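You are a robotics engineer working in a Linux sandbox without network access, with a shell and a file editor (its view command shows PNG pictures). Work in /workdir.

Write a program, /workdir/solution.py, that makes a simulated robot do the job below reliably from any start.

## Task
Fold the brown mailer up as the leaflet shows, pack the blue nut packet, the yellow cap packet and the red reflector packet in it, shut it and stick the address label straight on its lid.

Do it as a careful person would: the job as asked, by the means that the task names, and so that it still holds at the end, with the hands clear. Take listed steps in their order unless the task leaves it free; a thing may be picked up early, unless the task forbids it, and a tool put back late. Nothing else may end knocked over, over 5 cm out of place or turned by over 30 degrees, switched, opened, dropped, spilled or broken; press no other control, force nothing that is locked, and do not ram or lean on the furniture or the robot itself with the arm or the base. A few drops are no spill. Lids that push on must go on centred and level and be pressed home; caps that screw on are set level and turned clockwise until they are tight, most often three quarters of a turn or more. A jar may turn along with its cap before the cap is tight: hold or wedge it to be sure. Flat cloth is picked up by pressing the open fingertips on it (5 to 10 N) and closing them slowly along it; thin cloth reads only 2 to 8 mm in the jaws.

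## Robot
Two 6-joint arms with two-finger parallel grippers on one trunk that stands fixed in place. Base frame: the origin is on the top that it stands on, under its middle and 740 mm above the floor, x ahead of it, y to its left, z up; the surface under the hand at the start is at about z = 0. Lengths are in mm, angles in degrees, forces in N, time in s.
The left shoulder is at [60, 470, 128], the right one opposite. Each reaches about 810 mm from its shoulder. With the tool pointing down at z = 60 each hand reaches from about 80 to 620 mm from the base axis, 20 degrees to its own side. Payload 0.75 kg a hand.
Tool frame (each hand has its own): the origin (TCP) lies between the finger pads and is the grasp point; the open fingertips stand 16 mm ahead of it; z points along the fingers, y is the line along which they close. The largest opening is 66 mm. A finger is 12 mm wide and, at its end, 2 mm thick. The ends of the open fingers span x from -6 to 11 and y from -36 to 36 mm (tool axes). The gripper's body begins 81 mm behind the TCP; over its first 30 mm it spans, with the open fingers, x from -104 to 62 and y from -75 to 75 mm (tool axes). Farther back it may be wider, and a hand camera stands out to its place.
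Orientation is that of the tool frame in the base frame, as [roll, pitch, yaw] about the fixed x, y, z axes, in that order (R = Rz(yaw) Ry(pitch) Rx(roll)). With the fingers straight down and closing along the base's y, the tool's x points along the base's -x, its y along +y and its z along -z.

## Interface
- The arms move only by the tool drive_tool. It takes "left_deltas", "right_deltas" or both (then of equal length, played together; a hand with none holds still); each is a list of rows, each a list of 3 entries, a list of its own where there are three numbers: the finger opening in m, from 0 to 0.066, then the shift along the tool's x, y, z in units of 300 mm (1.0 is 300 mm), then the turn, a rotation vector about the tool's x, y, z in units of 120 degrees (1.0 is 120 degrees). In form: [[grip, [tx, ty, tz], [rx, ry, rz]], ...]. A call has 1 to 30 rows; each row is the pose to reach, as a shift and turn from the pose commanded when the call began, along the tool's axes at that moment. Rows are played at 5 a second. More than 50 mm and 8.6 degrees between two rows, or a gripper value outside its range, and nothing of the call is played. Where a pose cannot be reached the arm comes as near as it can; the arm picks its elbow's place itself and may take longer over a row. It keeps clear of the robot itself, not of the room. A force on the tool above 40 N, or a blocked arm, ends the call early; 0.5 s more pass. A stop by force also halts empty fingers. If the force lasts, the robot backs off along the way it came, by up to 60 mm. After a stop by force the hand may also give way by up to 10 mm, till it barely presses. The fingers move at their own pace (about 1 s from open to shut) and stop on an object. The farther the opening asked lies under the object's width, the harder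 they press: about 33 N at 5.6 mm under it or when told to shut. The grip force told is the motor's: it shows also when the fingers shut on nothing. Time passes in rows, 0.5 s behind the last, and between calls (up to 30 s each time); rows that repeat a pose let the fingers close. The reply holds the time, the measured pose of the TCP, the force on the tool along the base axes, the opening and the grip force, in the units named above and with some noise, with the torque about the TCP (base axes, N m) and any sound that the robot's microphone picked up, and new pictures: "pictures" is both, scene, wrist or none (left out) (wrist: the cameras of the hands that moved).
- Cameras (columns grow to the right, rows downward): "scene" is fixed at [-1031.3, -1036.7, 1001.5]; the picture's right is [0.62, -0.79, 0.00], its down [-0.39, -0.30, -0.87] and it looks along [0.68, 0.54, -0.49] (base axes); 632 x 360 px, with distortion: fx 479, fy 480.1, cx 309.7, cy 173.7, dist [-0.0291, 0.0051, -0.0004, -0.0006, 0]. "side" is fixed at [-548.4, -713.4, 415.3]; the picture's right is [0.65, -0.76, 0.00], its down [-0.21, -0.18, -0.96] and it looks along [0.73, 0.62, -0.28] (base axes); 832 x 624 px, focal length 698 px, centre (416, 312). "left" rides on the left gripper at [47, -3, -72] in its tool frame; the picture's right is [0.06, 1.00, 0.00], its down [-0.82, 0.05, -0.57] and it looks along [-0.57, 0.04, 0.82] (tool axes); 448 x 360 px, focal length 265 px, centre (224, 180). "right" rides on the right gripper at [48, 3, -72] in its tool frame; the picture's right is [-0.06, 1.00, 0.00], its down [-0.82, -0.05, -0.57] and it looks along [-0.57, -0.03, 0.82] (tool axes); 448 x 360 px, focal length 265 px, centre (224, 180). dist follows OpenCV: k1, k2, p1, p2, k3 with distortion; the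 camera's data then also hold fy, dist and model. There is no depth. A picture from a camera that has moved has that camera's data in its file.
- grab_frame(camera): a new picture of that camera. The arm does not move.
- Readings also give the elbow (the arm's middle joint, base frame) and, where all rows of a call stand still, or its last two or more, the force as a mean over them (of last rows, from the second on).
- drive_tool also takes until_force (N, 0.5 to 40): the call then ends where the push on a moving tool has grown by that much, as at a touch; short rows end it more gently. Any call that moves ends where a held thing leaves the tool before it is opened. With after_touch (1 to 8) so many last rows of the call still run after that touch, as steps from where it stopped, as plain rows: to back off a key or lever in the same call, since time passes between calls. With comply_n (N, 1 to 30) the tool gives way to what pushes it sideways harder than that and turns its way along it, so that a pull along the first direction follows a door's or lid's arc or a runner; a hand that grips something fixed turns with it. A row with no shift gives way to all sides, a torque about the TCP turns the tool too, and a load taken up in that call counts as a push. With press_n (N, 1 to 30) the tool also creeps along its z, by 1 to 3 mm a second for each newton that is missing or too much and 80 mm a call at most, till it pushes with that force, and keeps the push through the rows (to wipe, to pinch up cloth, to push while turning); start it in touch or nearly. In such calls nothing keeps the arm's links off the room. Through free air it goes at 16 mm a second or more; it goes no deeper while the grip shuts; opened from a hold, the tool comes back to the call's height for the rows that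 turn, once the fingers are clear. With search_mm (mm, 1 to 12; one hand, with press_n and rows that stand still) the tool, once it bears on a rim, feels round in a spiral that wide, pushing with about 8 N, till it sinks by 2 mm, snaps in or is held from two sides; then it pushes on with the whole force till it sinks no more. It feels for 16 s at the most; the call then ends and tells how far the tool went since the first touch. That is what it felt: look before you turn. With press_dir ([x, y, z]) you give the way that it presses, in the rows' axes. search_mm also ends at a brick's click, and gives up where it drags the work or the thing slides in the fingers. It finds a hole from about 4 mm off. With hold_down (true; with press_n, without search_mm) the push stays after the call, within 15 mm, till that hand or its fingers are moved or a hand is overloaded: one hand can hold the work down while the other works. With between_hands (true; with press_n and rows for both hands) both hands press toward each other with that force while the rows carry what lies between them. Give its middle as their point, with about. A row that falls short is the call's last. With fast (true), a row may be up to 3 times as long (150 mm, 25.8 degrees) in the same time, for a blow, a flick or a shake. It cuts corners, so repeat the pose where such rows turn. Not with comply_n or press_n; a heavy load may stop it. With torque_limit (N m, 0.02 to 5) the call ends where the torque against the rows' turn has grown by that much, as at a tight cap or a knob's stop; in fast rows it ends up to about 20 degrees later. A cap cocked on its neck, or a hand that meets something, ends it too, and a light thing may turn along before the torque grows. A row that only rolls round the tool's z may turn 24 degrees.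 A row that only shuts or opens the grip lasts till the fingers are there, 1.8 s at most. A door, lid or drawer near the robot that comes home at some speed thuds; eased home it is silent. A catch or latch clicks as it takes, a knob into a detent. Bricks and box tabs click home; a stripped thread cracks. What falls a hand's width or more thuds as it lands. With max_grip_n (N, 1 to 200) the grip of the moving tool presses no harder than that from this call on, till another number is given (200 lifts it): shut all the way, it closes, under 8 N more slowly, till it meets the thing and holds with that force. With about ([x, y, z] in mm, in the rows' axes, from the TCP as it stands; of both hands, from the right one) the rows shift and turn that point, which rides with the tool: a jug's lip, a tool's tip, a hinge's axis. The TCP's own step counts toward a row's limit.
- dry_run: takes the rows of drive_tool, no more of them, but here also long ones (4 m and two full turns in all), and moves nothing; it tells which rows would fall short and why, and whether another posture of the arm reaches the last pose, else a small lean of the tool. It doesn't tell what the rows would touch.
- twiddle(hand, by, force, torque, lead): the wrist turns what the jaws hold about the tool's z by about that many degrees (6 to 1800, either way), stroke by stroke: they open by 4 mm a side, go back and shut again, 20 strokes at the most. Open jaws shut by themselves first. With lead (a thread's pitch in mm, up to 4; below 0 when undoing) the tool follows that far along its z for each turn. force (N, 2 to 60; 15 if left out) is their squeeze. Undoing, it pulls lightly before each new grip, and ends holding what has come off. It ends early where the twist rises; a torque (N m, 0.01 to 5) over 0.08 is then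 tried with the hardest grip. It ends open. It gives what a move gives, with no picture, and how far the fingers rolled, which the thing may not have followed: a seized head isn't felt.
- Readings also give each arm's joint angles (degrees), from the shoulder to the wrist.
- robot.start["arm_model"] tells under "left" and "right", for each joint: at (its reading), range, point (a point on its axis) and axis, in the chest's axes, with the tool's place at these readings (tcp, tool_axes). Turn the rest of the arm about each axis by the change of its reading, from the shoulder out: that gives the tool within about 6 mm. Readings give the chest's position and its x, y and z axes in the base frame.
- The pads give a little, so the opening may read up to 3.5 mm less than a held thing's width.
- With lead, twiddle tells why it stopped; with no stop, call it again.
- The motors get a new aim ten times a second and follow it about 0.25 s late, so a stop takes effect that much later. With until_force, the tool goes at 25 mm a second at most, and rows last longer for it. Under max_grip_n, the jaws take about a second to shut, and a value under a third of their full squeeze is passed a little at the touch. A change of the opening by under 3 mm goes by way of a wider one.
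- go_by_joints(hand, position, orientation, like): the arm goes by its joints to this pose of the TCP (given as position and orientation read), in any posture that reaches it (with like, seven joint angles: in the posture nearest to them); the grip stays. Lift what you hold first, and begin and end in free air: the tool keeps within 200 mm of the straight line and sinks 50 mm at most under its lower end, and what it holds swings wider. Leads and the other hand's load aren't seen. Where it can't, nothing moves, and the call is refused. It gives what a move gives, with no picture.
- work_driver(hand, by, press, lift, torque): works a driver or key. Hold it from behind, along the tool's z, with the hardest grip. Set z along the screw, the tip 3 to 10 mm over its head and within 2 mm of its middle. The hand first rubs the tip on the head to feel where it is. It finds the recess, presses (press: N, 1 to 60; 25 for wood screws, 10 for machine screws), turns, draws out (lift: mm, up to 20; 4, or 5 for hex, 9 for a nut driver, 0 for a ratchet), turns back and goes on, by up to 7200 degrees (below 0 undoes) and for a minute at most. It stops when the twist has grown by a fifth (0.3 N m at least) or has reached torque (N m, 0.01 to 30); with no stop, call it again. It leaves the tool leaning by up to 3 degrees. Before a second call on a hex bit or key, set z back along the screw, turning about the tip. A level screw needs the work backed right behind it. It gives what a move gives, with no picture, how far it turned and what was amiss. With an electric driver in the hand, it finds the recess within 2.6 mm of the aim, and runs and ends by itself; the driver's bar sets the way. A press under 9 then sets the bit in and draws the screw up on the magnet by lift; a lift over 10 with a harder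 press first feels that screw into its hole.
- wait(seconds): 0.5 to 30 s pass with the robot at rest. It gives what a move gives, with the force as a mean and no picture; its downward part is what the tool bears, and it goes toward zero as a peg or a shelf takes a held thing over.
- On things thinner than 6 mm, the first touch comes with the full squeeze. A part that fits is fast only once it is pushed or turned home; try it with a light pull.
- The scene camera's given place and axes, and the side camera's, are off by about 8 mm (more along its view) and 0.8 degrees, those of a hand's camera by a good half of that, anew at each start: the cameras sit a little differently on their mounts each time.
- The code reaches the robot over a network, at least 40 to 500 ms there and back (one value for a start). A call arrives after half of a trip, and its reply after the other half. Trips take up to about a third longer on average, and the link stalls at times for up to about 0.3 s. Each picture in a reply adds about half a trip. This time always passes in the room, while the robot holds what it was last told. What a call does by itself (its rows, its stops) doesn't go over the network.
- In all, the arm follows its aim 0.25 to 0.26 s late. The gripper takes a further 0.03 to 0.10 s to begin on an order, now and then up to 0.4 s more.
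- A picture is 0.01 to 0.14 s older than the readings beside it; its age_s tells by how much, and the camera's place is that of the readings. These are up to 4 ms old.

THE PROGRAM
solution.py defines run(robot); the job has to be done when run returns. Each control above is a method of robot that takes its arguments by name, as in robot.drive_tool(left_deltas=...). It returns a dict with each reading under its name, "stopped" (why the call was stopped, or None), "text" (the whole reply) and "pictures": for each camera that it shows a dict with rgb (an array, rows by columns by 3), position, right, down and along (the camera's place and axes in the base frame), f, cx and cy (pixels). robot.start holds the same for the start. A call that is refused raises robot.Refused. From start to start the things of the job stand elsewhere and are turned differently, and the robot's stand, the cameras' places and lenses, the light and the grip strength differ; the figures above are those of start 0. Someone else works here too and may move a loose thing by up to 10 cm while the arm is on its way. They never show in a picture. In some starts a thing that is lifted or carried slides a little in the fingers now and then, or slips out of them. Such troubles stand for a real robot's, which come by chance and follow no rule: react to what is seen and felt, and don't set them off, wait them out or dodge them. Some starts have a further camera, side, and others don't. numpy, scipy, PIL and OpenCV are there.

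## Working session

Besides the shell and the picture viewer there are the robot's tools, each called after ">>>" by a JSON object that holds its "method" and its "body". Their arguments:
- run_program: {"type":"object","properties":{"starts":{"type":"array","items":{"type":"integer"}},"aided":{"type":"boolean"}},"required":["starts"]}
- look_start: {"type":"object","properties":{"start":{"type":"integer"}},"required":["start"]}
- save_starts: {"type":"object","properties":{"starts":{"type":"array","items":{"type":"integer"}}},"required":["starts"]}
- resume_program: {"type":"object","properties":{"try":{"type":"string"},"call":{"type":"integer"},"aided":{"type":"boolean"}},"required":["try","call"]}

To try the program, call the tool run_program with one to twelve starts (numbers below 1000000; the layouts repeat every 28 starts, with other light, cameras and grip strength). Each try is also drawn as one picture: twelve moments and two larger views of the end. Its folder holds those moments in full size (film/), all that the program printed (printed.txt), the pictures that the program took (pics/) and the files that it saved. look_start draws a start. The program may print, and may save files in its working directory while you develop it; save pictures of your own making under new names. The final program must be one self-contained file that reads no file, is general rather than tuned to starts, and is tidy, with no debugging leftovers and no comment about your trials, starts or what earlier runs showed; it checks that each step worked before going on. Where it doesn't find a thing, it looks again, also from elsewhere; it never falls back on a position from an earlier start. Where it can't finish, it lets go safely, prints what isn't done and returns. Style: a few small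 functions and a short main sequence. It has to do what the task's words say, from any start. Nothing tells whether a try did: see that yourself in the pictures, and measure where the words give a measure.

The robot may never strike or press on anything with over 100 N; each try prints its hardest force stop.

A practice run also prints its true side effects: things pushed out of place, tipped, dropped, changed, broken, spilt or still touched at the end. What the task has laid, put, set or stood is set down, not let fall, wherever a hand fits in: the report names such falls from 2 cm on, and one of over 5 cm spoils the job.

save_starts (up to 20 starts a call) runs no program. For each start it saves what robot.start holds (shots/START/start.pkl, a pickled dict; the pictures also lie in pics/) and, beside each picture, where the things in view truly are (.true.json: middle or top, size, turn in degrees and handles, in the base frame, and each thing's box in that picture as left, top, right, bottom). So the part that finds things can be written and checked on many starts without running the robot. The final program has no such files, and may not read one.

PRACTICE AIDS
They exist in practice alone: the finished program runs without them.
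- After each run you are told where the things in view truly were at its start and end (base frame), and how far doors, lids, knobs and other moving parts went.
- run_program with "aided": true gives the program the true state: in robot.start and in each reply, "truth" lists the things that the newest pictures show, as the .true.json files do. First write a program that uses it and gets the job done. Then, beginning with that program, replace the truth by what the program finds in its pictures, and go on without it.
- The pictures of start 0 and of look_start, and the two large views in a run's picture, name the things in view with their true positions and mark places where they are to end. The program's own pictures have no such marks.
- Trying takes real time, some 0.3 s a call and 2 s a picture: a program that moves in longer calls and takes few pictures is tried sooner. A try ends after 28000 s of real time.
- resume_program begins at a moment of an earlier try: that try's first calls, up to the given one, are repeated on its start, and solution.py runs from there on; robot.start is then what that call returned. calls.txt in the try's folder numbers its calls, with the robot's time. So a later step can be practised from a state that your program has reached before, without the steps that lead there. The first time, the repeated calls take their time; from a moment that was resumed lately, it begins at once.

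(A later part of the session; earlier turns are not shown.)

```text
truly, parts that move: brown mailer right lid wing turns from 90 (shut) to 0 (open) degrees: 0 at the start, -5.7 to 166.8 on the way, 89 at the end; brown mailer tuck flap turns from 90 (shut) to 0 (open) degrees: -0 at the start, -0 to 120 on the way, 79.6 at the end; brown mailer right back ear turns from 90 (shut) to 0 (open) degrees: 0 at the start, -4.6 to 164.2 on the way, 89.5 at the end; brown mailer lid turns from 90 (shut) to 0 (open) degrees: -0 at the start, -0.1 to 99.2 on the way, 99.1 at the end; brown mailer back wall turns from 90 (shut) to 0 (open) degrees: -0 at the start, -0 to 92.4 on the way, 83.3 at the end; brown mailer right wall top turns from 90 (shut) to 0 (open) degrees: 0 at the start, -1 to 94.6 on the way, 78.3 at the end; brown mailer right outer wall turns from 90 (shut) to 0 (open) degrees: -0 at the start, -5.7 to 90.5 on the way, 89.6 at the end; brown mailer left back ear turns from 90 (shut) to 0 (open) degrees: 0 at the start, -1.2 to 171.9 on the way, 89.9 at the end
done 14 ['label'] cpu 26

start 118: the program ran to its end; ended at 1127 s after 485 calls; force stops 0; side effects: none; picture: runs/056_start118/film.png
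truly, at the start (base frame, mm): brown mailer middle [107.0, 201.0, 2.0], turned -83.0 degrees; blue nut packet middle [62.0, -165.0, 20.0], turned -11.0 degrees; brown mailer inside top [111.0, 202.0, 3.0], turned -83.0 degrees; yellow cap packet middle [55.0, -245.0, 20.0], turned -7.0 degrees; red reflector packet middle [155.0, -220.0, 20.0], turned -97.0 degrees; address label middle [252.0, -235.0, 87.0], turned -99.0 degrees; label feeder middle [294.0, -242.0, 49.0], turned -99.0 degrees; brown mailer right lid wing middle [291.0, 116.0, 2.0], turned to 0.0 degrees (shut 90.0, open 0.0); brown mailer right back ear middle [206.0, 93.0, 2.0], turned to 0.0 degrees (shut 90.0, open 0.0); brown mailer right wall top middle [127.0, 42.0, 2.0], turned to 0.0 degrees (shut 90.0, open 0.0); brown mailer right inner wall middle [132.0, 10.0, 2.0], turned to 0.0 degrees (shut 90.0, open 0.0); brown mailer right outer wall middle [123.0, 74.0, 2.0], turned to -0.0 degrees (shut 90.0, open 0.0); brown mailer lid middle [276.0, 223.0, 2.0], turned to -0.0 degrees (shut 90.0, open 0.0); spares board middle [185.0, -225.0, 6.0], turned -99.0 degrees; brown mailer back wall middle [192.0, 212.0, 2.0], turned to -0.0 degrees (shut 90.0, open 0.0); mailer leaflet middle [515.0, 214.0, 133.0], turned -79.0 degrees
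truly, at the end (base frame, mm): brown mailer middle [273.0, 50.0, 2.0], turned -94.0 degrees; blue nut packet middle [273.0, -7.0, 11.0], turned 176.0 degrees; brown mailer inside top [277.0, 50.0, 3.0], turned -94.0 degrees; yellow cap packet middle [276.0, 49.0, 11.0], turned 175.0 degrees; red reflector packet middle [280.0, 107.0, 11.0], turned -3.0 degrees; address label middle [271.0, 32.0, 60.0], turned -94.0 degrees; brown mailer right wall top middle [266.0, -45.0, 61.0], turned to 79.6 degrees (shut 90.0, open 0.0); brown mailer left wall top middle [280.0, 145.0, 61.0], turned to 80.9 degrees (shut 90.0, open 0.0); brown mailer right lid wing middle [269.0, -37.0, 37.0], turned to 89.0 degrees (shut 90.0, open 0.0); brown mailer left lid wing middle [282.0, 137.0, 37.0], turned to 89.0 degrees (shut 90.0, open 0.0); brown mailer left front ear middle [248.0, 147.0, 30.0], turned to 89.5 degrees (shut 90.0, open 0.0); brown mailer left outer wall middle [280.0, 148.0, 31.0], turned to 89.6 degrees (shut 90.0, open 0.0); brown mailer right outer wall middle [266.0, -48.0, 31.0], turned to 89.6 degrees (shut 90.0, open 0.0); brown mailer right front ear middle [234.0, -42.0, 30.0], turned to 89.5 degrees (shut 90.0, open 0.0); brown mailer right inner wall middle [266.0, -41.0, 33.0], turned to 99.6 degrees (shut 90.0, open 0.0); brown mailer left inner wall middle [280.0, 141.0, 33.0], turned to 98.3 degrees (shut 90.0, open 0.0)
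truly, parts that move: brown mailer right lid wing turns from 90 (shut) to 0 (open) degrees: 0 at the start, -5.6 to 167.6 on the way, 89 at the end; brown mailer right back ear turns from 90 (shut) to 0 (open) degrees: 0 at the start, -4.8 to 162.6 on the way, 89.5 at the end; brown mailer right wall top turns from 90 (shut) to 0 (open) degrees: 0 at the start, -1.2 to 91.9 on the way, 79.6 at the end; brown mailer right inner wall turns from 90 (shut) to 0 (open) degrees: 0 at the start, 0 to 112.6 on the way, 99.6 at the end; brown mailer right outer wall turns from 90 (shut) to 0 (open) degrees: -0 at the start, -4.6 to 90.4 on the way, 89.6 at the end; brown mailer lid turns from 90 (shut) to 0 (open) degrees: -0 at the start, -0.3 to 93.1 on the way, 93.1 at the end; brown mailer back wall turns from 90 (shut) to 0 (open) degrees: -0 at the start, -0 to 92.4 on the way, 89.3 at the end; brown mailer left back ear turns from 90 (shut) to 0 (open) degrees: 0 at the start, -1.2 to 172 on the way, 89.5 at the end
yellow packet: stopped in row 10 (right hand): the held thing left the tool; the commanded pose is now the measured one
done 14 ['label'] cpu 26

start 119: the program ran to its end; ended at 1091 s after 516 calls; force stops 2, the hardest at 42 N; side effects: none; picture: runs/056_start119/film.png
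truly, at the start (base frame, mm): brown mailer middle [76.0, 183.0, 2.0], turned -108.0 degrees; blue nut packet middle [31.0, -175.0, 20.0], turned 4.0 degrees; brown mailer inside top [80.0, 182.0, 3.0], turned -108.0 degrees; yellow cap packet middle [45.0, -254.0, 20.0], turned 8.0 degrees; red reflector packet middle [135.0, -204.0, 20.0], turned -82.0 degrees; address label middle [232.0, -193.0, 87.0], turned -84.0 degrees; yellow cloth middle [376.0, 582.0, 18.0], its own corners [[260.0, 544.0, 1.0], [351.0, 577.0, 1.0], [494.0, 676.0, 1.0], [387.0, 536.0, 55.0]], 21% lying open; label feeder middle [275.0, -188.0, 49.0], turned -84.0 degrees; mailer leaflet middle [527.0, 193.0, 133.0], turned -87.0 degrees; brown mailer left lid wing middle [273.0, 233.0, 2.0], turned to 0.0 degrees (shut 90.0, open 0.0); brown mailer left inner wall middle [136.0, 367.0, 2.0], turned to 0.0 degrees (shut 90.0, open 0.0); brown mailer left back ear middle [194.0, 271.0, 2.0], turned to 0.0 degrees (shut 90.0, open 0.0); brown mailer left wall top middle [126.0, 336.0, 2.0], turned to 0.0 degrees (shut 90.0, open 0.0); spares board middle [165.0, -200.0, 6.0], turned -84.0 degrees; brown mailer left outer wall middle [116.0, 305.0, 2.0], turned to -0.0 degrees (shut 90.0, open 0.0); brown mailer tuck flap middle [315.0, 105.0, 2.0], turned to -0.0 degrees (shut 90.0, open 0.0)
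truly, at the end (base frame, mm): brown mailer middle [262.0, 56.0, 2.0], turned -99.0 degrees; blue nut packet middle [239.0, 3.0, 11.0], turned 170.0 degrees; brown mailer inside top [266.0, 56.0, 3.0], turned -99.0 degrees; yellow cap packet middle [267.0, 57.0, 11.0], turned 171.0 degrees; red reflector packet middle [272.0, 118.0, 11.0], turned -13.0 degrees; address label middle [264.0, 39.0, 67.0], turned -99.0 degrees; brown mailer left wall top middle [277.0, 150.0, 61.0], turned to 79.2 degrees (shut 90.0, open 0.0); brown mailer right wall top middle [247.0, -38.0, 61.0], turned to 75.1 degrees (shut 90.0, open 0.0); brown mailer left lid wing middle [281.0, 142.0, 43.0], turned to 88.8 degrees (shut 90.0, open 0.0); label feeder middle [275.0, -188.0, 49.0], turned -84.0 degrees; brown mailer left front ear middle [246.0, 155.0, 29.0], turned to 89.5 degrees (shut 90.0, open 0.0); brown mailer left outer wall middle [277.0, 153.0, 31.0], turned to 89.6 degrees (shut 90.0, open 0.0); brown mailer left inner wall middle [276.0, 146.0, 33.0], turned to 100.0 degrees (shut 90.0, open 0.0); brown mailer right lid wing middle [254.0, -31.0, 43.0], turned to 88.8 degrees (shut 90.0, open 0.0); brown mailer left back ear middle [311.0, 145.0, 32.0], turned to 89.5 degrees (shut 90.0, open 0.0); brown mailer right outer wall middle [247.0, -41.0, 31.0], turned to 89.7 degrees (shut 90.0, open 0.0)
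truly, parts that move: brown mailer left lid wing turns from 90 (shut) to 0 (open) degrees: 0 at the start, -0.4 to 168.2 on the way, 88.8 at the end; brown mailer left inner wall turns from 90 (shut) to 0 (open) degrees: 0 at the start, 0 to 117.8 on the way, 100 at the end; brown mailer left back ear turns from 90 (shut) to 0 (open) degrees: 0 at the start, -1.2 to 171.7 on the way, 89.5 at the end; brown mailer left wall top turns from 90 (shut) to 0 (open) degrees: 0 at the start, 0 to 89.9 on the way, 79.2 at the end; brown mailer left outer wall turns from 90 (shut) to 0 (open) degrees: -0 at the start, -0 to 90.4 on the way, 89.6 at the end; brown mailer tuck flap turns from 90 (shut) to 0 (open) degrees: -0 at the start, -0 to 137.2 on the way, 87.4 at the end; brown mailer left front ear turns from 90 (shut) to 0 (open) degrees: -0 at the start, -27.1 to 162.8 on the way, 89.5 at the end; brown mailer back wall turns from 90 (shut) to 0 (open) degrees: -0 at the start, -0 to 92.4 on the way, 83.9 at the end
STOP 325 take_packet:1449<pack stopped in row 6 (right hand): the force on the tool passed its limit at 42 N (the readings are from after the
blue packet: stopped in row 6 (right hand): the force on the tool passed its limit at 42 N (the readings are from after the stop); the commanded pose is now the measured one
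STOP 340 take_packet:1449<pack stopped in row 6 (right hand): the force on the tool passed its limit at 40 N (the readings are from after the
blue packet: stopped in row 6 (right hand): the force on the tool passed its limit at 40 N (the readings are from after the stop); the commanded pose is now the measured one
FAILED blue packet
done 14 ['label'] cpu 31

start 120: the program ran to its end; ended at 1002 s after 454 calls; force stops 0; side effects: none; picture: runs/056_start120/film.png
truly, at the start (base frame, mm): brown mailer middle [78.0, 177.0, 2.0], turned -108.0 degrees; blue nut packet middle [37.0, -170.0, 20.0], turned -15.0 degrees; yellow cap packet middle [24.0, -249.0, 20.0], turned -11.0 degrees; red reflector packet middle [126.0, -231.0, 20.0], turned -101.0 degrees; address label middle [221.0, -253.0, 87.0], turned -103.0 degrees; yellow cloth middle [376.0, 582.0, 18.0], its own corners [[260.0, 544.0, 1.0], [351.0, 577.0, 1.0], [494.0, 677.0, 1.0], [386.0, 536.0, 55.0]], 21% lying open; label feeder middle [263.0, -262.0, 49.0], turned -103.0 degrees; brown mailer left lid wing middle [274.0, 228.0, 2.0], turned to 0.0 degrees (shut 90.0, open 0.0); brown mailer left inner wall middle [137.0, 361.0, 2.0], turned to 0.0 degrees (shut 90.0, open 0.0); brown mailer left back ear middle [195.0, 265.0, 2.0], turned to 0.0 degrees (shut 90.0, open 0.0); brown mailer left wall top middle [127.0, 330.0, 2.0], turned to 0.0 degrees (shut 90.0, open 0.0); brown mailer left outer wall middle [117.0, 299.0, 2.0], turned to -0.0 degrees (shut 90.0, open 0.0); mailer leaflet middle [520.0, 124.0, 133.0], turned -92.0 degrees; spares board middle [155.0, -238.0, 6.0], turned -103.0 degrees; brown mailer tuck flap middle [317.0, 100.0, 2.0], turned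 to -0.0 degrees (shut 90.0, open 0.0); brown mailer lid middle [240.0, 124.0, 2.0], turned to -0.0 degrees (shut 90.0, open 0.0)
truly, at the end (base frame, mm): brown mailer middle [272.0, 53.0, 2.0], turned -94.0 degrees; blue nut packet middle [273.0, -1.0, 11.0], turned 176.0 degrees; brown mailer inside top [276.0, 53.0, 3.0], turned -94.0 degrees; yellow cap packet middle [279.0, 53.0, 11.0], turned 175.0 degrees; red reflector packet middle [281.0, 110.0, 11.0], turned -4.0 degrees; address label middle [272.0, 35.0, 60.0], turned -94.0 degrees; brown mailer right wall top middle [264.0, -42.0, 61.0], turned to 76.9 degrees (shut 90.0, open 0.0); brown mailer left wall top middle [279.0, 148.0, 61.0], turned to 79.7 degrees (shut 90.0, open 0.0); brown mailer right lid wing middle [267.0, -34.0, 37.0], turned to 89.0 degrees (shut 90.0, open 0.0); brown mailer right front ear middle [231.0, -39.0, 31.0], turned to 89.5 degrees (shut 90.0, open 0.0); brown mailer left front ear middle [245.0, 151.0, 31.0], turned to 89.5 degrees (shut 90.0, open 0.0); brown mailer left lid wing middle [281.0, 140.0, 37.0], turned to 89.0 degrees (shut 90.0, open 0.0); brown mailer right outer wall middle [264.0, -45.0, 31.0], turned to 89.7 degrees (shut 90.0, open 0.0); brown mailer right inner wall middle [265.0, -38.0, 33.0], turned to 102.2 degrees (shut 90.0, open 0.0); brown mailer left outer wall middle [279.0, 151.0, 31.0], turned to 89.6 degrees (shut 90.0, open 0.0); brown mailer left inner wall middle [279.0, 144.0, 33.0], turned to 99.5 degrees (shut 90.0, open 0.0)
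truly, parts that move: brown mailer left lid wing turns from 90 (shut) to 0 (open) degrees: 0 at the start, -1.5 to 169 on the way, 89 at the end; brown mailer left inner wall turns from 90 (shut) to 0 (open) degrees: 0 at the start, -13 to 118.6 on the way, 99.5 at the end; brown mailer left back ear turns from 90 (shut) to 0 (open) degrees: 0 at the start, -1.1 to 170.6 on the way, 89.5 at the end; brown mailer left wall top turns from 90 (shut) to 0 (open) degrees: 0 at the start, -10.8 to 92.9 on the way, 79.7 at the end; brown mailer left outer wall turns from 90 (shut) to 0 (open) degrees: -0 at the start, -0 to 90.4 on the way, 89.6 at the end; brown mailer tuck flap turns from 90 (shut) to 0 (open) degrees: -0 at the start, -0 to 122 on the way, 86.2 at the end; brown mailer lid turns from 90 (shut) to 0 (open) degrees: -0 at the start, -0.1 to 93.1 on the way, 93.1 at the end; brown mailer left front ear turns from 90 (shut) to 0 (open) degrees: -0 at the start, -27.3 to 164 on the way, 89.5 at the end
done 14 ['label'] cpu 26

start 121: the program ran to its end; ended at 1057 s after 485 calls; force stops 0; side effects: none; picture: runs/056_start121/film.png
truly, at the start (base frame, mm): brown mailer middle [65.0, 182.0, 2.0], turned -64.0 degrees; blue nut packet middle [53.0, -115.0, 20.0], turned -3.0 degrees; brown mailer inside top [69.0, 183.0, 3.0], turned -64.0 degrees; yellow cap packet middle [56.0, -195.0, 20.0], turned 1.0 degrees; red reflector packet middle [152.0, -158.0, 20.0], turned -89.0 degrees; address label middle [250.0, -160.0, 87.0], turned -91.0 degrees; label feeder middle [293.0, -162.0, 49.0], turned -91.0 degrees; brown mailer right lid wing middle [267.0, 158.0, 2.0], turned to 0.0 degrees (shut 90.0, open 0.0);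 mailer leaflet middle [531.0, 179.0, 133.0], turned -77.0 degrees; brown mailer right back ear middle [194.0, 110.0, 2.0], turned to 0.0 degrees (shut 90.0, open 0.0); spares board middle [182.0, -159.0, 6.0], turned -91.0 degrees; brown mailer lid middle [219.0, 255.0, 2.0], turned to -0.0 degrees (shut 90.0, open 0.0); brown mailer right inner wall middle [149.0, 7.0, 2.0], turned to 0.0 degrees (shut 90.0, open 0.0); brown mailer tuck flap middle [292.0, 290.0, 2.0], turned to -0.0 degrees (shut 90.0, open 0.0); brown mailer right wall top middle [135.0, 37.0, 2.0], turned to 0.0 degrees (shut 90.0, open 0.0); brown mailer right outer wall middle [121.0, 66.0, 2.0], turned to -0.0 degrees (shut 90.0, open 0.0)
truly, at the end (base frame, mm): brown mailer middle [263.0, 51.0, 2.0], turned -92.0 degrees; blue nut packet middle [266.0, -7.0, 11.0], turned 179.0 degrees; brown mailer inside top [267.0, 50.0, 3.0], turned -92.0 degrees; yellow cap packet middle [266.0, 50.0, 11.0], turned 178.0 degrees; red reflector packet middle [269.0, 110.0, 11.0], turned -2.0 degrees; address label middle [264.0, 33.0, 59.0], turned -92.0 degrees; brown mailer left wall top middle [267.0, 146.0, 61.0], turned to 80.2 degrees (shut 90.0, open 0.0); brown mailer right wall top middle [259.0, -45.0, 61.0], turned to 76.9 degrees (shut 90.0, open 0.0); label feeder middle [293.0, -161.0, 49.0], turned -91.0 degrees; brown mailer left lid wing middle [275.0, 137.0, 36.0], turned to 89.0 degrees (shut 90.0, open 0.0); brown mailer left outer wall middle [267.0, 149.0, 31.0], turned to 89.6 degrees (shut 90.0, open 0.0); brown mailer left inner wall middle [266.0, 142.0, 33.0], turned to 99.0 degrees (shut 90.0, open 0.0); brown mailer left front ear middle [235.0, 147.0, 29.0], turned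 to 89.5 degrees (shut 90.0, open 0.0); brown mailer right lid wing middle [268.0, -37.0, 36.0], turned to 89.0 degrees (shut 90.0, open 0.0); brown mailer right outer wall middle [259.0, -48.0, 31.0], turned to 89.7 degrees (shut 90.0, open 0.0); brown mailer right inner wall middle [260.0, -41.0, 33.0], turned to 102.2 degrees (shut 90.0, open 0.0)
truly, parts that move: brown mailer right lid wing turns from 90 (shut) to 0 (open) degrees: 0 at the start, -5.8 to 166.2 on the way, 89 at the end; brown mailer right back ear turns from 90 (shut) to 0 (open) degrees: 0 at the start, -4.6 to 160.9 on the way, 89.5 at the end; brown mailer lid turns from 90 (shut) to 0 (open) degrees: -0 at the start, -0.4 to 99.3 on the way, 99.2 at the end; brown mailer right inner wall turns from 90 (shut) to 0 (open) degrees: 0 at the start, 0 to 118.1 on the way, 102.2 at the end; brown mailer tuck flap turns from 90 (shut) to 0 (open) degrees: -0 at the start, -0 to 134.6 on the way, 79.5 at the end; brown mailer right wall top turns from 90 (shut) to 0 (open) degrees: 0 at the start, -1 to 86.7 on the way, 76.9 at the end; brown mailer right outer wall turns from 90 (shut) to 0 (open) degrees: -0 at the start, -7.8 to 90.5 on the way, 89.7 at the end; brown mailer left lid wing turns from 90 (shut) to 0 (open) degrees: 0 at the start, -0.5 to 165.9 on the way, 89 at the end
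done 14 ['label'] cpu 25

start 122: the program ran to its end; ended at 819 s after 421 calls; force stops 0; side effects: none; picture: runs/056_start122/film.png
truly, at the start (base frame, mm): brown mailer middle [60.0, 219.0, 2.0], turned -120.0 degrees; blue nut packet middle [45.0, -132.0, 20.0], turned 1.0 degrees; brown mailer inside top [64.0, 217.0, 3.0], turned -120.0 degrees; yellow cap packet middle [55.0, -211.0, 20.0], turned 5.0 degrees; red reflector packet middle [147.0, -165.0, 20.0], turned -85.0 degrees; address label middle [245.0, -160.0, 87.0], turned -87.0 degrees; label feeder middle [288.0, -157.0, 49.0], turned -87.0 degrees; mailer leaflet middle [493.0, 217.0, 133.0], turned -76.0 degrees; brown mailer tuck flap middle [277.0, 92.0, 2.0], turned to -0.0 degrees (shut 90.0, open 0.0); brown mailer left lid wing middle [263.0, 226.0, 2.0], turned to 0.0 degrees (shut 90.0, open 0.0); brown mailer lid middle [207.0, 133.0, 2.0], turned to -0.0 degrees (shut 90.0, open 0.0); brown mailer right lid wing middle [153.0, 39.0, 2.0], turned to 0.0 degrees (shut 90.0, open 0.0); spares board middle [177.0, -164.0, 6.0], turned -87.0 degrees; brown mailer back wall middle [134.0, 176.0, 2.0], turned to -0.0 degrees (shut 90.0, open 0.0); brown mailer left back ear middle [194.0, 280.0, 2.0], turned to 0.0 degrees (shut 90.0, open 0.0); brown mailer right back ear middle [73.0, 73.0, 2.0], turned to 0.0 degrees (shut 90.0, open 0.0)
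truly, at the end (base frame, mm): brown mailer middle [225.0, 162.0, 2.0], turned -92.0 degrees; blue nut packet middle [45.0, -132.0, 20.0], turned 1.0 degrees; brown mailer inside top [229.0, 161.0, 3.0], turned -92.0 degrees; yellow cap packet middle [55.0, -211.0, 20.0], turned 5.0 degrees; red reflector packet middle [147.0, -165.0, 20.0], turned -85.0 degrees; address label middle [245.0, -160.0, 87.0], turned -87.0 degrees; brown mailer left lid wing middle [329.0, 267.0, 107.0], turned to 0.3 degrees (shut 90.0, open 0.0); brown mailer right lid wing middle [323.0, 50.0, 107.0], turned to -1.4 degrees (shut 90.0, open 0.0); brown mailer right inner wall middle [222.0, 55.0, 62.0], turned to 72.1 degrees (shut 90.0, open 0.0); brown mailer tuck flap middle [347.0, 158.0, 184.0], turned to 19.8 degrees (shut 90.0, open 0.0); brown mailer right wall top middle [221.0, 27.0, 51.0], turned to 40.8 degrees (shut 90.0, open 0.0); brown mailer right back ear middle [267.0, 63.0, 37.0], turned to 85.1 degrees (shut 90.0, open 0.0); brown mailer right front ear middle [185.0, 65.0, 34.0], turned to 84.2 degrees (shut 90.0, open 0.0); brown mailer right outer wall middle [222.0, 45.0, 25.0], turned to 51.3 degrees (shut 90.0, open 0.0); brown mailer lid middle [326.0, 159.0, 107.0], turned to 2.1 degrees (shut 90.0, open 0.0); brown mailer left back ear middle [296.0, 279.0, 27.0], turned to -0.1 degrees (shut 90.0, open 0.0)
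truly, parts that move: brown mailer tuck flap turns from 90 (shut) to 0 (open) degrees: -0 at the start, -0 to 48.2 on the way, 19.8 at the end; brown mailer left lid wing turns from 90 (shut) to 0 (open) degrees: 0 at the start, 0 to 0.4 on the way, 0.3 at the end; brown mailer lid turns from 90 (shut) to 0 (open) degrees: -0 at the start, -0.1 to 16.2 on the way, 2.1 at the end; brown mailer right lid wing turns from 90 (shut) to 0 (open) degrees: 0 at the start, -5.5 to 0.4 on the way, -1.4 at the end; brown mailer back wall turns from 90 (shut) to 0 (open) degrees: -0 at the start, -0.2 to 92.4 on the way, 66.2 at the end; brown mailer left back ear turns from 90 (shut) to 0 (open) degrees: 0 at the start, -1.1 to 0.3 on the way, -0.1 at the end; brown mailer right back ear turns from 90 (shut) to 0 (open) degrees: 0 at the start, -4.4 to 160.7 on the way, 85.1 at the end; brown mailer left inner wall turns from 90 (shut) to 0 (open) degrees: 0 at the start, 0 to 1 on the way, 0.6 at the end
front wall: stopped in row 16 (left hand): the held thing left the tool; the commanded pose is now the measured one
FAILED right wall
done 3 ['right ears'] cpu 27

start 123: the program ran to its end; ended at 1048 s after 500 calls; force stops 0; side effects: none; picture: runs/056_start123/film.png
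truly, at the start (base frame, mm): brown mailer middle [103.0, 177.0, 2.0], turned -128.0 degrees; blue nut packet middle [49.0, -169.0, 20.0], turned -7.0 degrees; brown mailer inside top [106.0, 174.0, 3.0], turned -128.0 degrees; yellow cap packet middle [47.0, -249.0, 20.0], turned -3.0 degrees; red reflector packet middle [145.0, -217.0, 20.0], turned -93.0 degrees; address label middle [243.0, -226.0, 87.0], turned -95.0 degrees; brown mailer tuck flap middle [300.0, 21.0, 2.0], turned to -0.0 degrees (shut 90.0, open 0.0); label feeder middle [286.0, -229.0, 49.0], turned -95.0 degrees; brown mailer lid middle [237.0, 71.0, 2.0], turned to -0.0 degrees (shut 90.0, open 0.0); brown mailer right lid wing middle [170.0, -15.0, 2.0], turned to 0.0 degrees (shut 90.0, open 0.0); brown mailer left lid wing middle [305.0, 156.0, 2.0], turned to 0.0 degrees (shut 90.0, open 0.0); brown mailer back wall middle [171.0, 123.0, 2.0], turned to -0.0 degrees (shut 90.0, open 0.0); brown mailer right back ear middle [95.0, 30.0, 2.0], turned to 0.0 degrees (shut 90.0, open 0.0); mailer leaflet middle [507.0, 129.0, 133.0], turned -99.0 degrees; spares board middle [175.0, -220.0, 6.0], turned -95.0 degrees; brown mailer left back ear middle [244.0, 218.0, 2.0], turned to 0.0 degrees (shut 90.0, open 0.0)
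truly, at the end (base frame, mm): brown mailer middle [268.0, 48.0, 2.0], turned -92.0 degrees; blue nut packet middle [270.0, -13.0, 11.0], turned 178.0 degrees; brown mailer inside top [272.0, 48.0, 3.0], turned -92.0 degrees; yellow cap packet middle [271.0, 43.0, 11.0], turned 179.0 degrees; red reflector packet middle [274.0, 103.0, 11.0], turned -2.0 degrees; address label middle [269.0, 30.0, 59.0], turned -92.0 degrees; brown mailer left wall top middle [271.0, 143.0, 61.0], turned to 79.5 degrees (shut 90.0, open 0.0); brown mailer right wall top middle [265.0, -47.0, 61.0], turned to 75.8 degrees (shut 90.0, open 0.0); brown mailer left outer wall middle [271.0, 147.0, 31.0], turned to 89.6 degrees (shut 90.0, open 0.0); brown mailer left lid wing middle [279.0, 135.0, 36.0], turned to 89.0 degrees (shut 90.0, open 0.0); brown mailer left inner wall middle [271.0, 139.0, 33.0], turned to 99.7 degrees (shut 90.0, open 0.0); brown mailer left front ear middle [240.0, 144.0, 29.0], turned to 89.5 degrees (shut 90.0, open 0.0); label feeder middle [286.0, -229.0, 49.0], turned -95.0 degrees; brown mailer left back ear middle [306.0, 142.0, 33.0], turned to 89.9 degrees (shut 90.0, open 0.0); brown mailer right front ear middle [234.0, -46.0, 29.0], turned to 89.5 degrees (shut 90.0, open 0.0); brown mailer right outer wall middle [265.0, -50.0, 31.0], turned to 89.7 degrees (shut 90.0, open 0.0)
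truly, parts that move: brown mailer tuck flap turns from 90 (shut) to 0 (open) degrees: -0 at the start, -0 to 129.4 on the way, 79.3 at the end; brown mailer lid turns from 90 (shut) to 0 (open) degrees: -0 at the start, -0.2 to 99.5 on the way, 99.4 at the end; brown mailer right lid wing turns from 90 (shut) to 0 (open) degrees: 0 at the start, -6.1 to 167.8 on the way, 89 at the end; brown mailer left lid wing turns from 90 (shut) to 0 (open) degrees: 0 at the start, -1 to 167.6 on the way, 89 at the end; brown mailer back wall turns from 90 (shut) to 0 (open) degrees: -0 at the start, -0.1 to 92.4 on the way, 83 at the end; brown mailer right back ear turns from 90 (shut) to 0 (open) degrees: 0 at the start, -4.8 to 160.6 on the way, 89.6 at the end; brown mailer left back ear turns from 90 (shut) to 0 (open) degrees: 0 at the start, -1.2 to 172 on the way, 89.9 at the end; brown mailer left inner wall turns from 90 (shut) to 0 (open) degrees: 0 at the start, 0 to 118.2 on the way, 99.7 at the end
done 14 ['label'] cpu 26
```

```bash
cd /workdir; cp -r dev dev_056
for s in 112 113 115; do echo "--- $s"; awk '/== lid/,/== label/' runs/056_start$s/log.txt | cut -c1-230; done; grep -h SOUND runs/056_start112/log.txt
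```

```text
--- 112
== lid 403
404 travel:835<shut t=888 box=[238 63 -1]t0 R[82 -25 91] e[1 -3 -4] F[0 -1 1] g=0.0 back=87
405 shut:1388 t=889 box=[237 63 -1]t0 R[63 0 41] e[1 2 -4] F[5 7 -2] g=0.0 
406 travel:835<shut t=893 box=[236 63 -1]t0 L[6 -2 210] e[-3 -1 0] F[0 -1 2] g=44.0 
407 shut:1390 t=894 box=[236 63 -1]t0 L[8 -2 180] e[-1 -1 1] F[-1 0 2] g=44.0 
408 shut:1393 t=898 box=[237 63 -1]t0 L[-9 -3 100] e[0 -1 2] F[-3 -1 6] g=44.7 R[64 -3 45] e[1 -1 0] F[6 5 0] g=0.0 lid=51 Rwing=88 tuck=120
409 shut:1394 t=900 box=[237 63 -1]t0 L[-11 -2 75] e[3 -1 5] F[-4 2 12] g=46.1 lid=71 tuck=130
410 shut:1396 t=903 box=[237 63 -1]t0 L[-22 -2 66] e[4 0 -0] F[2 -4 3] g=65.9 R[64 -4 46] e[1 -2 1] F[0 -1 -1] g=0.0 back=89 Lwing=89 lid=76 tuck=100
411 shut:1398 t=906 box=[237 64 -1]t0 L[-25 -2 54] e[2 1 0] F[0 0 5] g=65.9 lid=91 tuck=89
412 shut:1399 t=907 box=[237 64 -1]t0 L[-26 -1 51] e[1 1 -3] F[1 -2 10] g=65.9 lid=93 tuck=86
413 let_up:856<shut t=909 box=[237 64 -1]t0 L[-27 -2 141] e[0 0 -3] F[0 0 -2] g=65.9 
414 shut:1402 t=911 box=[237 64 -1]t0 R[83 -23 161] e[0 0 -4] F[-4 -4 -2] g=0.0 
415 travel:835<watch<inspect t=914 box=[237 64 -1]t0 L[-1 177 265] e[1 0 -2] F[2 -2 3] g=65.9 
416 watch:877<inspect t=915 box=[237 64 -1]t0 L[-1 178 265] e[1 0 -2] F[0 -1 -0] g=65.9 
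417 travel:835<watch<inspect t=918 box=[237 64 -1]t0 R[-16 -191 269] e[2 0 1] F[2 3 2] g=0.0 
418 watch:877<inspect t=919 box=[237 64 -1]t0 R[-17 -191 268] e[1 0 0] F[2 3 3] g=65.5 
419 LOOK inspect:885 lr ok 564/0.99 0.4s err=[0.5 -2.5 -0.1] lid=90(93) Louter=95(90) Ltop=83(79) Linner=97(100) Rwing=82(89) Rtop=83(79)
== label 419
--- 113
== lid 393
394 travel:835<shut t=848 box=[240 57 -2]t0 R[82 -20 92] e[3 -2 -3] F[-2 -2 1] g=0.0 
395 shut:1388 t=850 box=[239 57 -2]t0 R[58 3 42] e[-1 1 -3] F[6 5 -2] g=0.0 
396 travel:835<shut t=853 box=[239 57 -2]t0 L[-12 0 203] e[-2 -1 2] F[1 -1 1] g=43.6 
397 shut:1390 t=854 box=[239 57 -2]t0 L[-13 0 171] e[-2 -1 -1] F[0 0 2] g=43.6 tuck=54
398 shut:1393 t=858 box=[239 56 -2]t0 L[-17 1 100] e[0 -1 2] F[-4 0 5] g=43.9 R[58 1 43] e[-1 -1 -2] F[2 2 1] g=0.0 Lwing=88 lid=49 Rwing=88 tuck=118
399 shut:1394 t=860 box=[239 56 -2]t0 L[-20 1 76] e[2 -1 6] F[-3 1 9] g=44.9 lid=68 tuck=126
400 shut:1396 t=862 box=[240 57 -2]t0 L[-30 1 67] e[3 0 1] F[3 -3 2] g=66.0 R[59 0 45] e[1 -2 0] F[1 0 -0] g=0.0 lid=74 tuck=102
401 shut:1398 t=865 box=[239 58 -2]t0 L[-34 1 56] e[0 1 2] F[0 1 6] g=66.0 front=89 lid=87 tuck=93
402 shut:1399 t=866 box=[239 58 -2]t0 L[-34 2 51] e[0 1 -2] F[1 -2 8] g=66.0 lid=91 tuck=88
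403 let_up:856<shut t=868 box=[239 58 -2]t0 L[-36 0 143] e[-1 0 -0] F[0 0 -3] g=66.0 
404 shut:1402 t=870 box=[239 58 -2]t0 R[78 -20 161] e[-1 -1 -4] F[0 -2 -2] g=0.0 
405 travel:835<watch<inspect t=873 box=[239 58 -2]t0 L[-1 177 260] e[0 0 -1] F[2 -2 2] g=66.0 
406 watch:877<inspect t=874 box=[239 58 -2]t0 L[0 178 260] e[1 1 -1] F[2 -1 2] g=66.0 
407 travel:835<watch<inspect t=877 box=[239 58 -2]t0 R[-10 -182 261] e[0 2 2] F[2 2 1] g=0.0 
408 watch:877<inspect t=878 box=[239 58 -2]t0 R[-11 -183 260] e[0 1 1] F[1 3 1] g=66.0 
409 LOOK inspect:885 lr ok 421/0.99 0.3s err=[-2.8 1.8 0.5] front=96(89) lid=87(91) tuck=85(88) Louter=96(90) Rwing=86(89) Rtop=83(76) Rinner=97(103)
== label 409
--- 115
== lid 488
489 travel:835<shut t=1102 box=[234 58 -2]t0 R[81 -21 95] e[2 -2 0] F[0 1 1] g=0.0 
490 shut:1388 t=1104 box=[232 58 -2]t0 R[61 2 42] e[1 0 -3] F[6 7 0] g=0.0 
491 travel:835<shut t=1107 box=[232 58 -2]t0 L[-7 1 205] e[-2 1 2] F[1 -1 2] g=43.9 
492 shut:1390 t=1109 box=[232 58 -2]t0 L[-5 -1 173] e[0 -2 0] F[0 -1 3] g=43.9 tuck=52
493 shut:1393 t=1112 box=[232 57 -2]t0 L[-16 -2 100] e[-2 -4 2] F[-4 -1 4] g=44.4 R[61 0 43] e[1 -2 -2] F[3 1 -0] g=0.0 lid=54 tuck=116
494 shut:1394 t=1115 box=[232 57 -2]t0 L[-17 -2 75] e[1 -3 5] F[-4 2 9] g=45.4 lid=72 tuck=125
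495 shut:1396 t=1118 box=[233 58 -2]t0 L[-27 -1 66] e[4 -1 -1] F[2 -4 3] g=66.0 R[61 1 46] e[2 0 1] F[3 4 -1] g=0.0 lid=79 tuck=98
496 shut:1398 t=1121 box=[233 59 -2]t0 L[-29 -2 54] e[3 -1 1] F[0 0 4] g=66.0 lid=91 tuck=88
497 shut:1399 t=1122 box=[233 59 -2]t0 L[-30 -1 52] e[2 -1 -1] F[2 0 13] g=66.0 lid=94 tuck=86
498 let_up:856<shut t=1124 box=[233 59 -2]t0 L[-32 -2 140] e[-1 -1 -4] F[0 0 -2] g=66.0 
499 shut:1402 t=1126 box=[233 59 -2]t0 R[80 -20 165] e[1 0 1] F[4 4 0] g=0.0 
500 travel:835<watch<inspect t=1130 box=[233 59 -2]t0 L[8 177 263] e[3 -1 -1] F[2 -2 0] g=66.0 
501 watch:877<inspect t=1131 box=[233 59 -2]t0 L[8 178 264] e[3 0 -1] F[2 -2 2] g=66.0 
502 travel:835<watch<inspect t=1134 box=[233 59 -2]t0 R[-7 -186 267] e[0 0 -1] F[1 4 3] g=0.0 
503 watch:877<inspect t=1135 box=[233 59 -2]t0 R[-7 -186 267] e[0 0 -1] F[1 2 0] g=66.0 
504 LOOK inspect:885 lr ok 588/1.00 0.3s err=[-1.6 0.1 0.7] front=94(90) lid=89(94) Lwing=84(89) Louter=96(90) Rwing=84(89) Rtop=83(80)
== label 504
SOUND 202 click, click
SOUND 266 click, click
```

View /workdir/runs/056_start112/film.png

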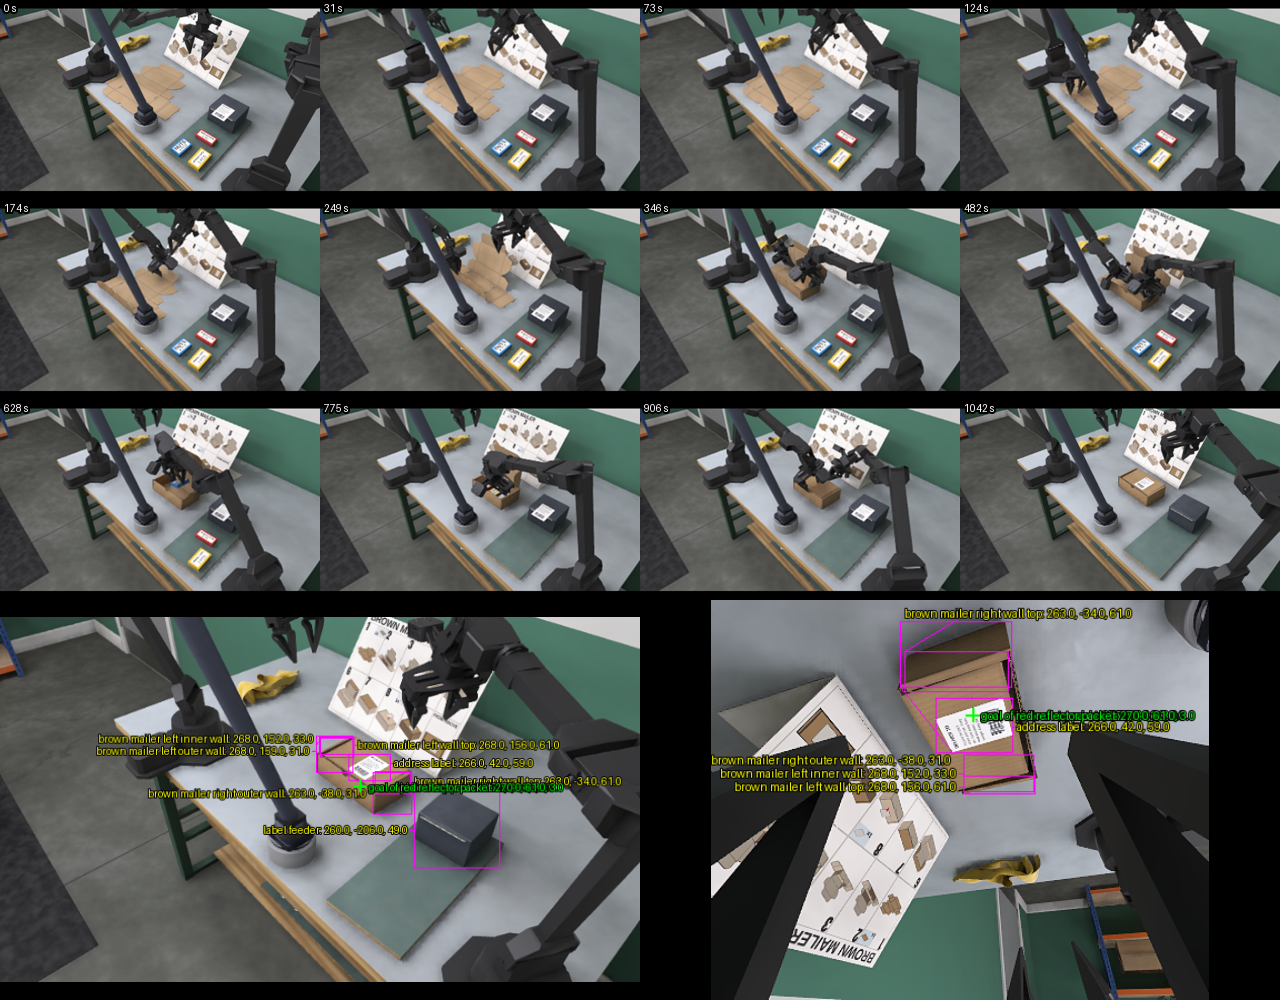

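```bash
cd /workdir; for s in 112 113; do echo "--- $s"; awk '/== label/,0' runs/056_start$s/log.txt | cut -c1-200 | head -42; done
```

```text
--- 112
== label 419
420 travel:835<press<make_room t=926 box=[237 64 -1]t0 L[2 -3 87] e[1 0 1] F[0 0 2] g=0.0 
421 press:850<make_room<stick_label t=927 box=[237 64 -1]t0 L[1 -3 69] e[1 0 1] F[0 0 2] g=0.0 
422 press:851<make_room<stick_label t=928 box=[237 64 -1]t0 L[0 -2 61] e[0 1 0] F[1 2 15] g=0.0 
423 bear:844<press<make_room t=930 box=[237 63 -1]t0 L[0 -1 61] e[-1 0 0] F[-3 3 3] g=0.0 
424 bear:844<press<make_room t=931 box=[237 63 -1]t0 L[0 -1 61] e[0 0 0] F[0 -1 12] g=0.0 
425 make_room:1534<stick_label t=933 box=[265 62 -1]t0 L[7 -1 61] e[-3 -1 0] F[-5 3 11] g=0.0 back=83 lid=99 tuck=79
426 let_up:856<make_room<stick_label t=935 box=[265 62 -2]t0 L[9 0 97] e[-1 0 -4] F[0 -1 -3] g=0.0 
427 travel:835<watch<inspect t=940 box=[265 62 -2]t0 L[-21 181 267] e[3 1 -0] F[2 -1 2] g=0.0 
428 watch:877<inspect<make_room t=942 box=[265 62 -2]t0 L[-22 180 267] e[2 1 -1] F[2 -1 2] g=65.9 
429 LOOK inspect:885<make_room<stick_label lr ok 723/0.98 0.3s err=[3.3 -1.3 0.4] lid=92(99) tuck=83(79) Louter=95(90) Ltop=83(79) Linner=97(100) Rwing=82(89) Rtop=83(79)
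430 travel:835<peer<locate t=946 box=[265 62 -2]t0 R[-66 -321 247] e[1 -1 0] F[1 2 1] g=65.5 
431 FOLLOW follow:1721<spot<locate add True [217.1 -211.0 88.9 4.8 -0.0] err=[0.1 -2.0 1.9 -0.2] tilt 0
432 travel:835<peer<take_label t=949 box=[265 62 -2]t0 R[-54 -306 177] e[2 -1 2] F[0 1 1] g=65.5 
433 FOLLOW follow:1721<take_label<stick_label add True [216.5 -211.1 88.4 4.9 -0.0] err=[-0.5 -2.1 1.4 -0.1] tilt 0
434 travel:835<take_label<stick_label t=954 box=[265 62 -2]t0 R[-109 -283 103] e[-3 0 -1] F[0 0 1] g=30.5 
435 take_label:1498<stick_label t=954 box=[265 62 -2]t0 R[-96 -281 100] e[-2 0 0] F[-1 0 1] g=30.5 
436 take_label:1499<stick_label t=956 box=[265 62 -2]t0 R[-65 -277 89] e[-1 1 1] F[0 1 1] g=30.5 
437 take_label:1500<stick_label t=958 box=[265 62 -2]t0 R[-64 -278 92] e[0 0 3] F[-2 -3 11] g=0.1 
438 take_label:1501<stick_label t=962 box=[265 62 -2]t0 R[-53 -276 148] e[0 0 -1] F[0 0 -3] g=0.1 
439 take_label:1502<stick_label t=964 box=[265 62 -2]t0 R[10 -268 169] e[0 1 0] F[0 0 -1] g=0.1 
440 LOOK stick_label:1544 l ok 395/0.96 0.2s err=[2.2 -1.9 0.6] lid=92(99) tuck=84(79) Lfrontear=86(90) Louter=95(90) Ltop=83(79) Linner=97(100) Rwing=82(89) Rtop=83(79)
441 travel:835<stick_label t=969 box=[265 62 -2]t0 R[-12 -19 121] e[-3 1 2] F[0 0 1] g=0.1 
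442 travel:835<over_lid<regrip t=972 box=[265 62 -2]t0 L[23 27 191] e[-1 0 -1] F[-2 4 -2] g=65.9 
443 FOLLOW follow:1721<regrip<stick_label add True [27.4 -0.7 0.2 -0.5 -1.8] err=[1.9 -1.3 0.6 -0.3] tilt 36
444 stick_label:1551 t=974 box=[265 62 -2]t0 R[-12 -19 113] e[-2 1 1] F[0 1 1] g=0.1 
445 stick_label:1552 t=978 box=[265 62 -1]t0 R[-22 -20 67] e[3 -1 -1] F[0 2 4] g=0.1 
446 travel:835<press<stick_label t=984 box=[265 62 -1]t0 L[25 -17 86] e[-1 3 0] F[1 -1 1] g=0.0 
447 press:850<stick_label t=985 box=[265 62 -1]t0 L[26 -20 68] e[0 0 0] F[1 -1 1] g=0.0 
448 press:851<stick_label t=986 box=[265 62 -1]t0 L[26 -21 63] e[0 -1 2] F[0 2 11] g=0.0 
449 stick_label:1554 t=988 box=[265 62 -1]t0 R[-21 -20 68] e[1 -1 -3] F[0 0 -1] g=8.5 
450 stick_label:1555 t=990 box=[265 62 -1]t0 R[-42 -19 72] e[1 1 -2] F[-1 4 -2] g=8.5 
451 stick_label:1556 t=992 box=[265 62 -1]t0 R[-3 -189 163] e[0 1 -1] F[0 4 1] g=8.5 
452 let_up:856<stick_label t=994 box=[265 62 -1]t0 L[27 -21 69] e[1 -1 -4] F[-1 0 -2] g=0.0 
453 stick_label:1560 t=996 box=[265 62 -1]t0 L[10 -22 68] e[-2 -2 -4] F[0 0 -1] g=0.0 
454 stick_label:1560 t=999 box=[265 62 -1]t0 L[-3 -21 69] e[-1 -1 -3] F[1 0 -2] g=0.0 
455 stick_label:1560 t=1002 box=[265 62 -1]t0 L[-17 -21 69] e[-1 -1 -3] F[0 0 -3] g=0.0 
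456 stick_label:1560 t=1004 box=[265 62 -1]t0 L[-31 -21 69] e[-1 -1 -3] F[0 0 -2] g=0.0 
457 stick_label:1560 t=1007 box=[265 62 -1]t0 L[-28 0 70] e[0 -1 -2] F[0 -1 -2] g=0.0 
458 stick_label:1560 t=1010 box=[265 62 -1]t0 L[-30 -42 69] e[-1 -2 -3] F[-1 0 -3] g=0.0 
459 stick_label:1560 t=1014 box=[265 62 -1]t0 L[4 -41 69] e[0 -2 -3] F[0 -1 -2] g=0.0 
460 stick_label:1560 t=1017 box=[265 62 -1]t0 L[5 0 69] e[1 0 -3] F[0 -1 -2] g=0.0 
--- 113
== label 409
410 travel:835<press<make_room t=885 box=[239 58 -2]t0 L[-1 2 87] e[2 0 1] F[0 0 1] g=0.0 
411 press:850<make_room<stick_label t=886 box=[239 58 -2]t0 L[-3 3 69] e[-1 1 1] F[0 0 2] g=0.0 
412 press:851<make_room<stick_label t=887 box=[239 58 -2]t0 L[-3 2 62] e[0 0 1] F[-1 1 14] g=0.0 
413 bear:844<press<make_room t=888 box=[239 58 -2]t0 L[-3 2 62] e[0 0 1] F[-2 3 7] g=0.0 
414 make_room:1534<stick_label t=891 box=[270 55 -4]t0 L[0 3 62] e[-5 -2 1] F[-7 4 10] g=0.0 lid=93
415 let_up:856<make_room<stick_label t=892 box=[271 55 -4]t0 L[2 5 97] e[-2 0 -4] F[1 0 -2] g=0.0 
416 travel:835<watch<inspect t=898 box=[271 55 -4]t0 L[-28 182 260] e[2 1 -2] F[2 -2 2] g=0.0 
417 watch:877<inspect<make_room t=899 box=[271 55 -4]t0 L[-29 182 261] e[1 1 -1] F[1 -1 0] g=66.0 
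418 LOOK inspect:885<make_room<stick_label lr ok 585/1.00 0.2s err=[-1.8 1.8 0.7] front=96(89) lid=89(93) Louter=96(90) Rwing=86(89) Rtop=83(76) Rinner=97(103)
419 travel:835<peer<locate t=903 box=[271 55 -4]t0 R[-55 -317 237] e[1 -1 1] F[1 3 1] g=66.0 
420 FOLLOW follow:1721<spot<locate add True [207.0 -162.5 89.7 -0.9 -0.0] err=[-4.0 0.5 2.7 0.1] tilt 0
421 travel:835<peer<take_label t=906 box=[271 55 -4]t0 R[-59 -255 167] e[-3 0 1] F[1 0 2] g=66.0 
422 FOLLOW follow:1721<take_label<stick_label add True [207.5 -161.4 88.8 -1.1 0.0] err=[-3.5 1.6 1.8 -0.1] tilt 0
423 travel:835<take_label<stick_label t=910 box=[271 55 -4]t0 R[-116 -232 104] e[-1 -1 -0] F[-1 0 1] g=30.0 
424 take_label:1498<stick_label t=911 box=[271 55 -4]t0 R[-105 -228 100] e[-1 -1 1] F[0 1 1] g=30.0 
425 take_label:1499<stick_label t=912 box=[271 55 -4]t0 R[-74 -221 87] e[1 0 -1] F[-1 -1 1] g=30.0 
426 take_label:1500<stick_label t=914 box=[271 55 -4]t0 R[-73 -221 89] e[1 0 0] F[-1 -2 8] g=0.1 
427 take_label:1501<stick_label t=918 box=[271 55 -4]t0 R[-62 -221 147] e[0 0 -2] F[1 0 -2] g=0.1 
428 take_label:1502<stick_label t=920 box=[271 55 -4]t0 R[3 -218 169] e[1 0 0] F[0 0 -3] g=0.1 
429 LOOK stick_label:1544 l ok 300/0.99 0.3s err=[-2.1 2.3 0.4] front=96(89) lid=89(93) Louter=96(90) Rwing=86(89) Rtop=83(76) Rinner=97(103)
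430 travel:835<stick_label t=925 box=[271 55 -4]t0 R[-15 -15 117] e[-1 1 -2] F[0 1 2] g=0.1 
431 travel:835<over_lid<regrip t=928 box=[271 55 -4]t0 L[24 31 186] e[-1 1 1] F[-4 4 -2] g=66.0 
432 FOLLOW follow:1721<regrip<stick_label add True [26.4 0.9 0.3 -0.1 -2.1] err=[-1.1 2.4 -1.9 0.3] tilt 36
433 stick_label:1551 t=929 box=[271 55 -4]t0 R[-15 -17 111] e[-1 0 -0] F[0 1 1] g=0.1 
434 stick_label:1552 t=933 box=[271 54 -4]t0 R[-27 -16 65] e[1 0 -2] F[-1 1 1] g=0.1 
435 travel:835<press<stick_label t=939 box=[271 54 -4]t0 L[21 -13 86] e[-1 1 0] F[0 -1 0] g=0.0 
436 press:850<stick_label t=940 box=[271 54 -4]t0 L[22 -15 68] e[0 0 -0] F[0 -1 1] g=0.0 
437 press:851<stick_label t=941 box=[271 54 -4]t0 L[23 -16 64] e[1 -1 3] F[1 1 13] g=0.0 
438 bear:844<press<stick_label t=942 box=[271 54 -4]t0 L[23 -15 64] e[1 -1 3] F[-1 3 4] g=0.0 
439 bear:844<press<stick_label t=943 box=[271 54 -4]t0 L[23 -16 64] e[1 -1 3] F[-1 1 8] g=0.0 
440 stick_label:1554 t=944 box=[271 54 -4]t0 R[-25 -17 66] e[1 -1 -5] F[0 1 -2] g=8.5 
441 stick_label:1555 t=947 box=[271 54 -4]t0 R[-45 -15 72] e[1 1 -1] F[0 0 -2] g=8.5 
442 stick_label:1556 t=949 box=[271 54 -4]t0 R[-2 -186 161] e[2 0 -2] F[0 3 -0] g=8.5 
443 let_up:856<stick_label t=950 box=[271 54 -4]t0 L[22 -16 70] e[0 -1 -3] F[0 0 -1] g=0.0 
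444 stick_label:1560 t=953 box=[271 53 -4]t0 L[5 -16 68] e[-3 -2 -4] F[0 1 -2] g=0.0 
445 stick_label:1560 t=956 box=[271 53 -4]t0 L[-7 -15 69] e[-1 -1 -3] F[0 0 -2] g=0.0 
446 stick_label:1560 t=958 box=[271 53 -4]t0 L[-20 -16 70] e[0 -2 -2] F[0 0 -2] g=0.0 
447 stick_label:1560 t=961 box=[271 53 -4]t0 L[-36 -16 70] e[-2 -2 -2] F[0 0 -2] g=0.0 
448 stick_label:1560 t=964 box=[271 53 -4]t0 L[-33 4 70] e[0 -2 -2] F[1 -1 -2] g=0.0 
449 stick_label:1560 t=967 box=[271 53 -4]t0 L[-34 -35 69] e[-1 -1 -3] F[0 0 -2] g=0.0 
450 stick_label:1560 t=970 box=[271 53 -4]t0 L[0 -35 69] e[0 -1 -3] F[0 -1 -2] g=0.0 
```

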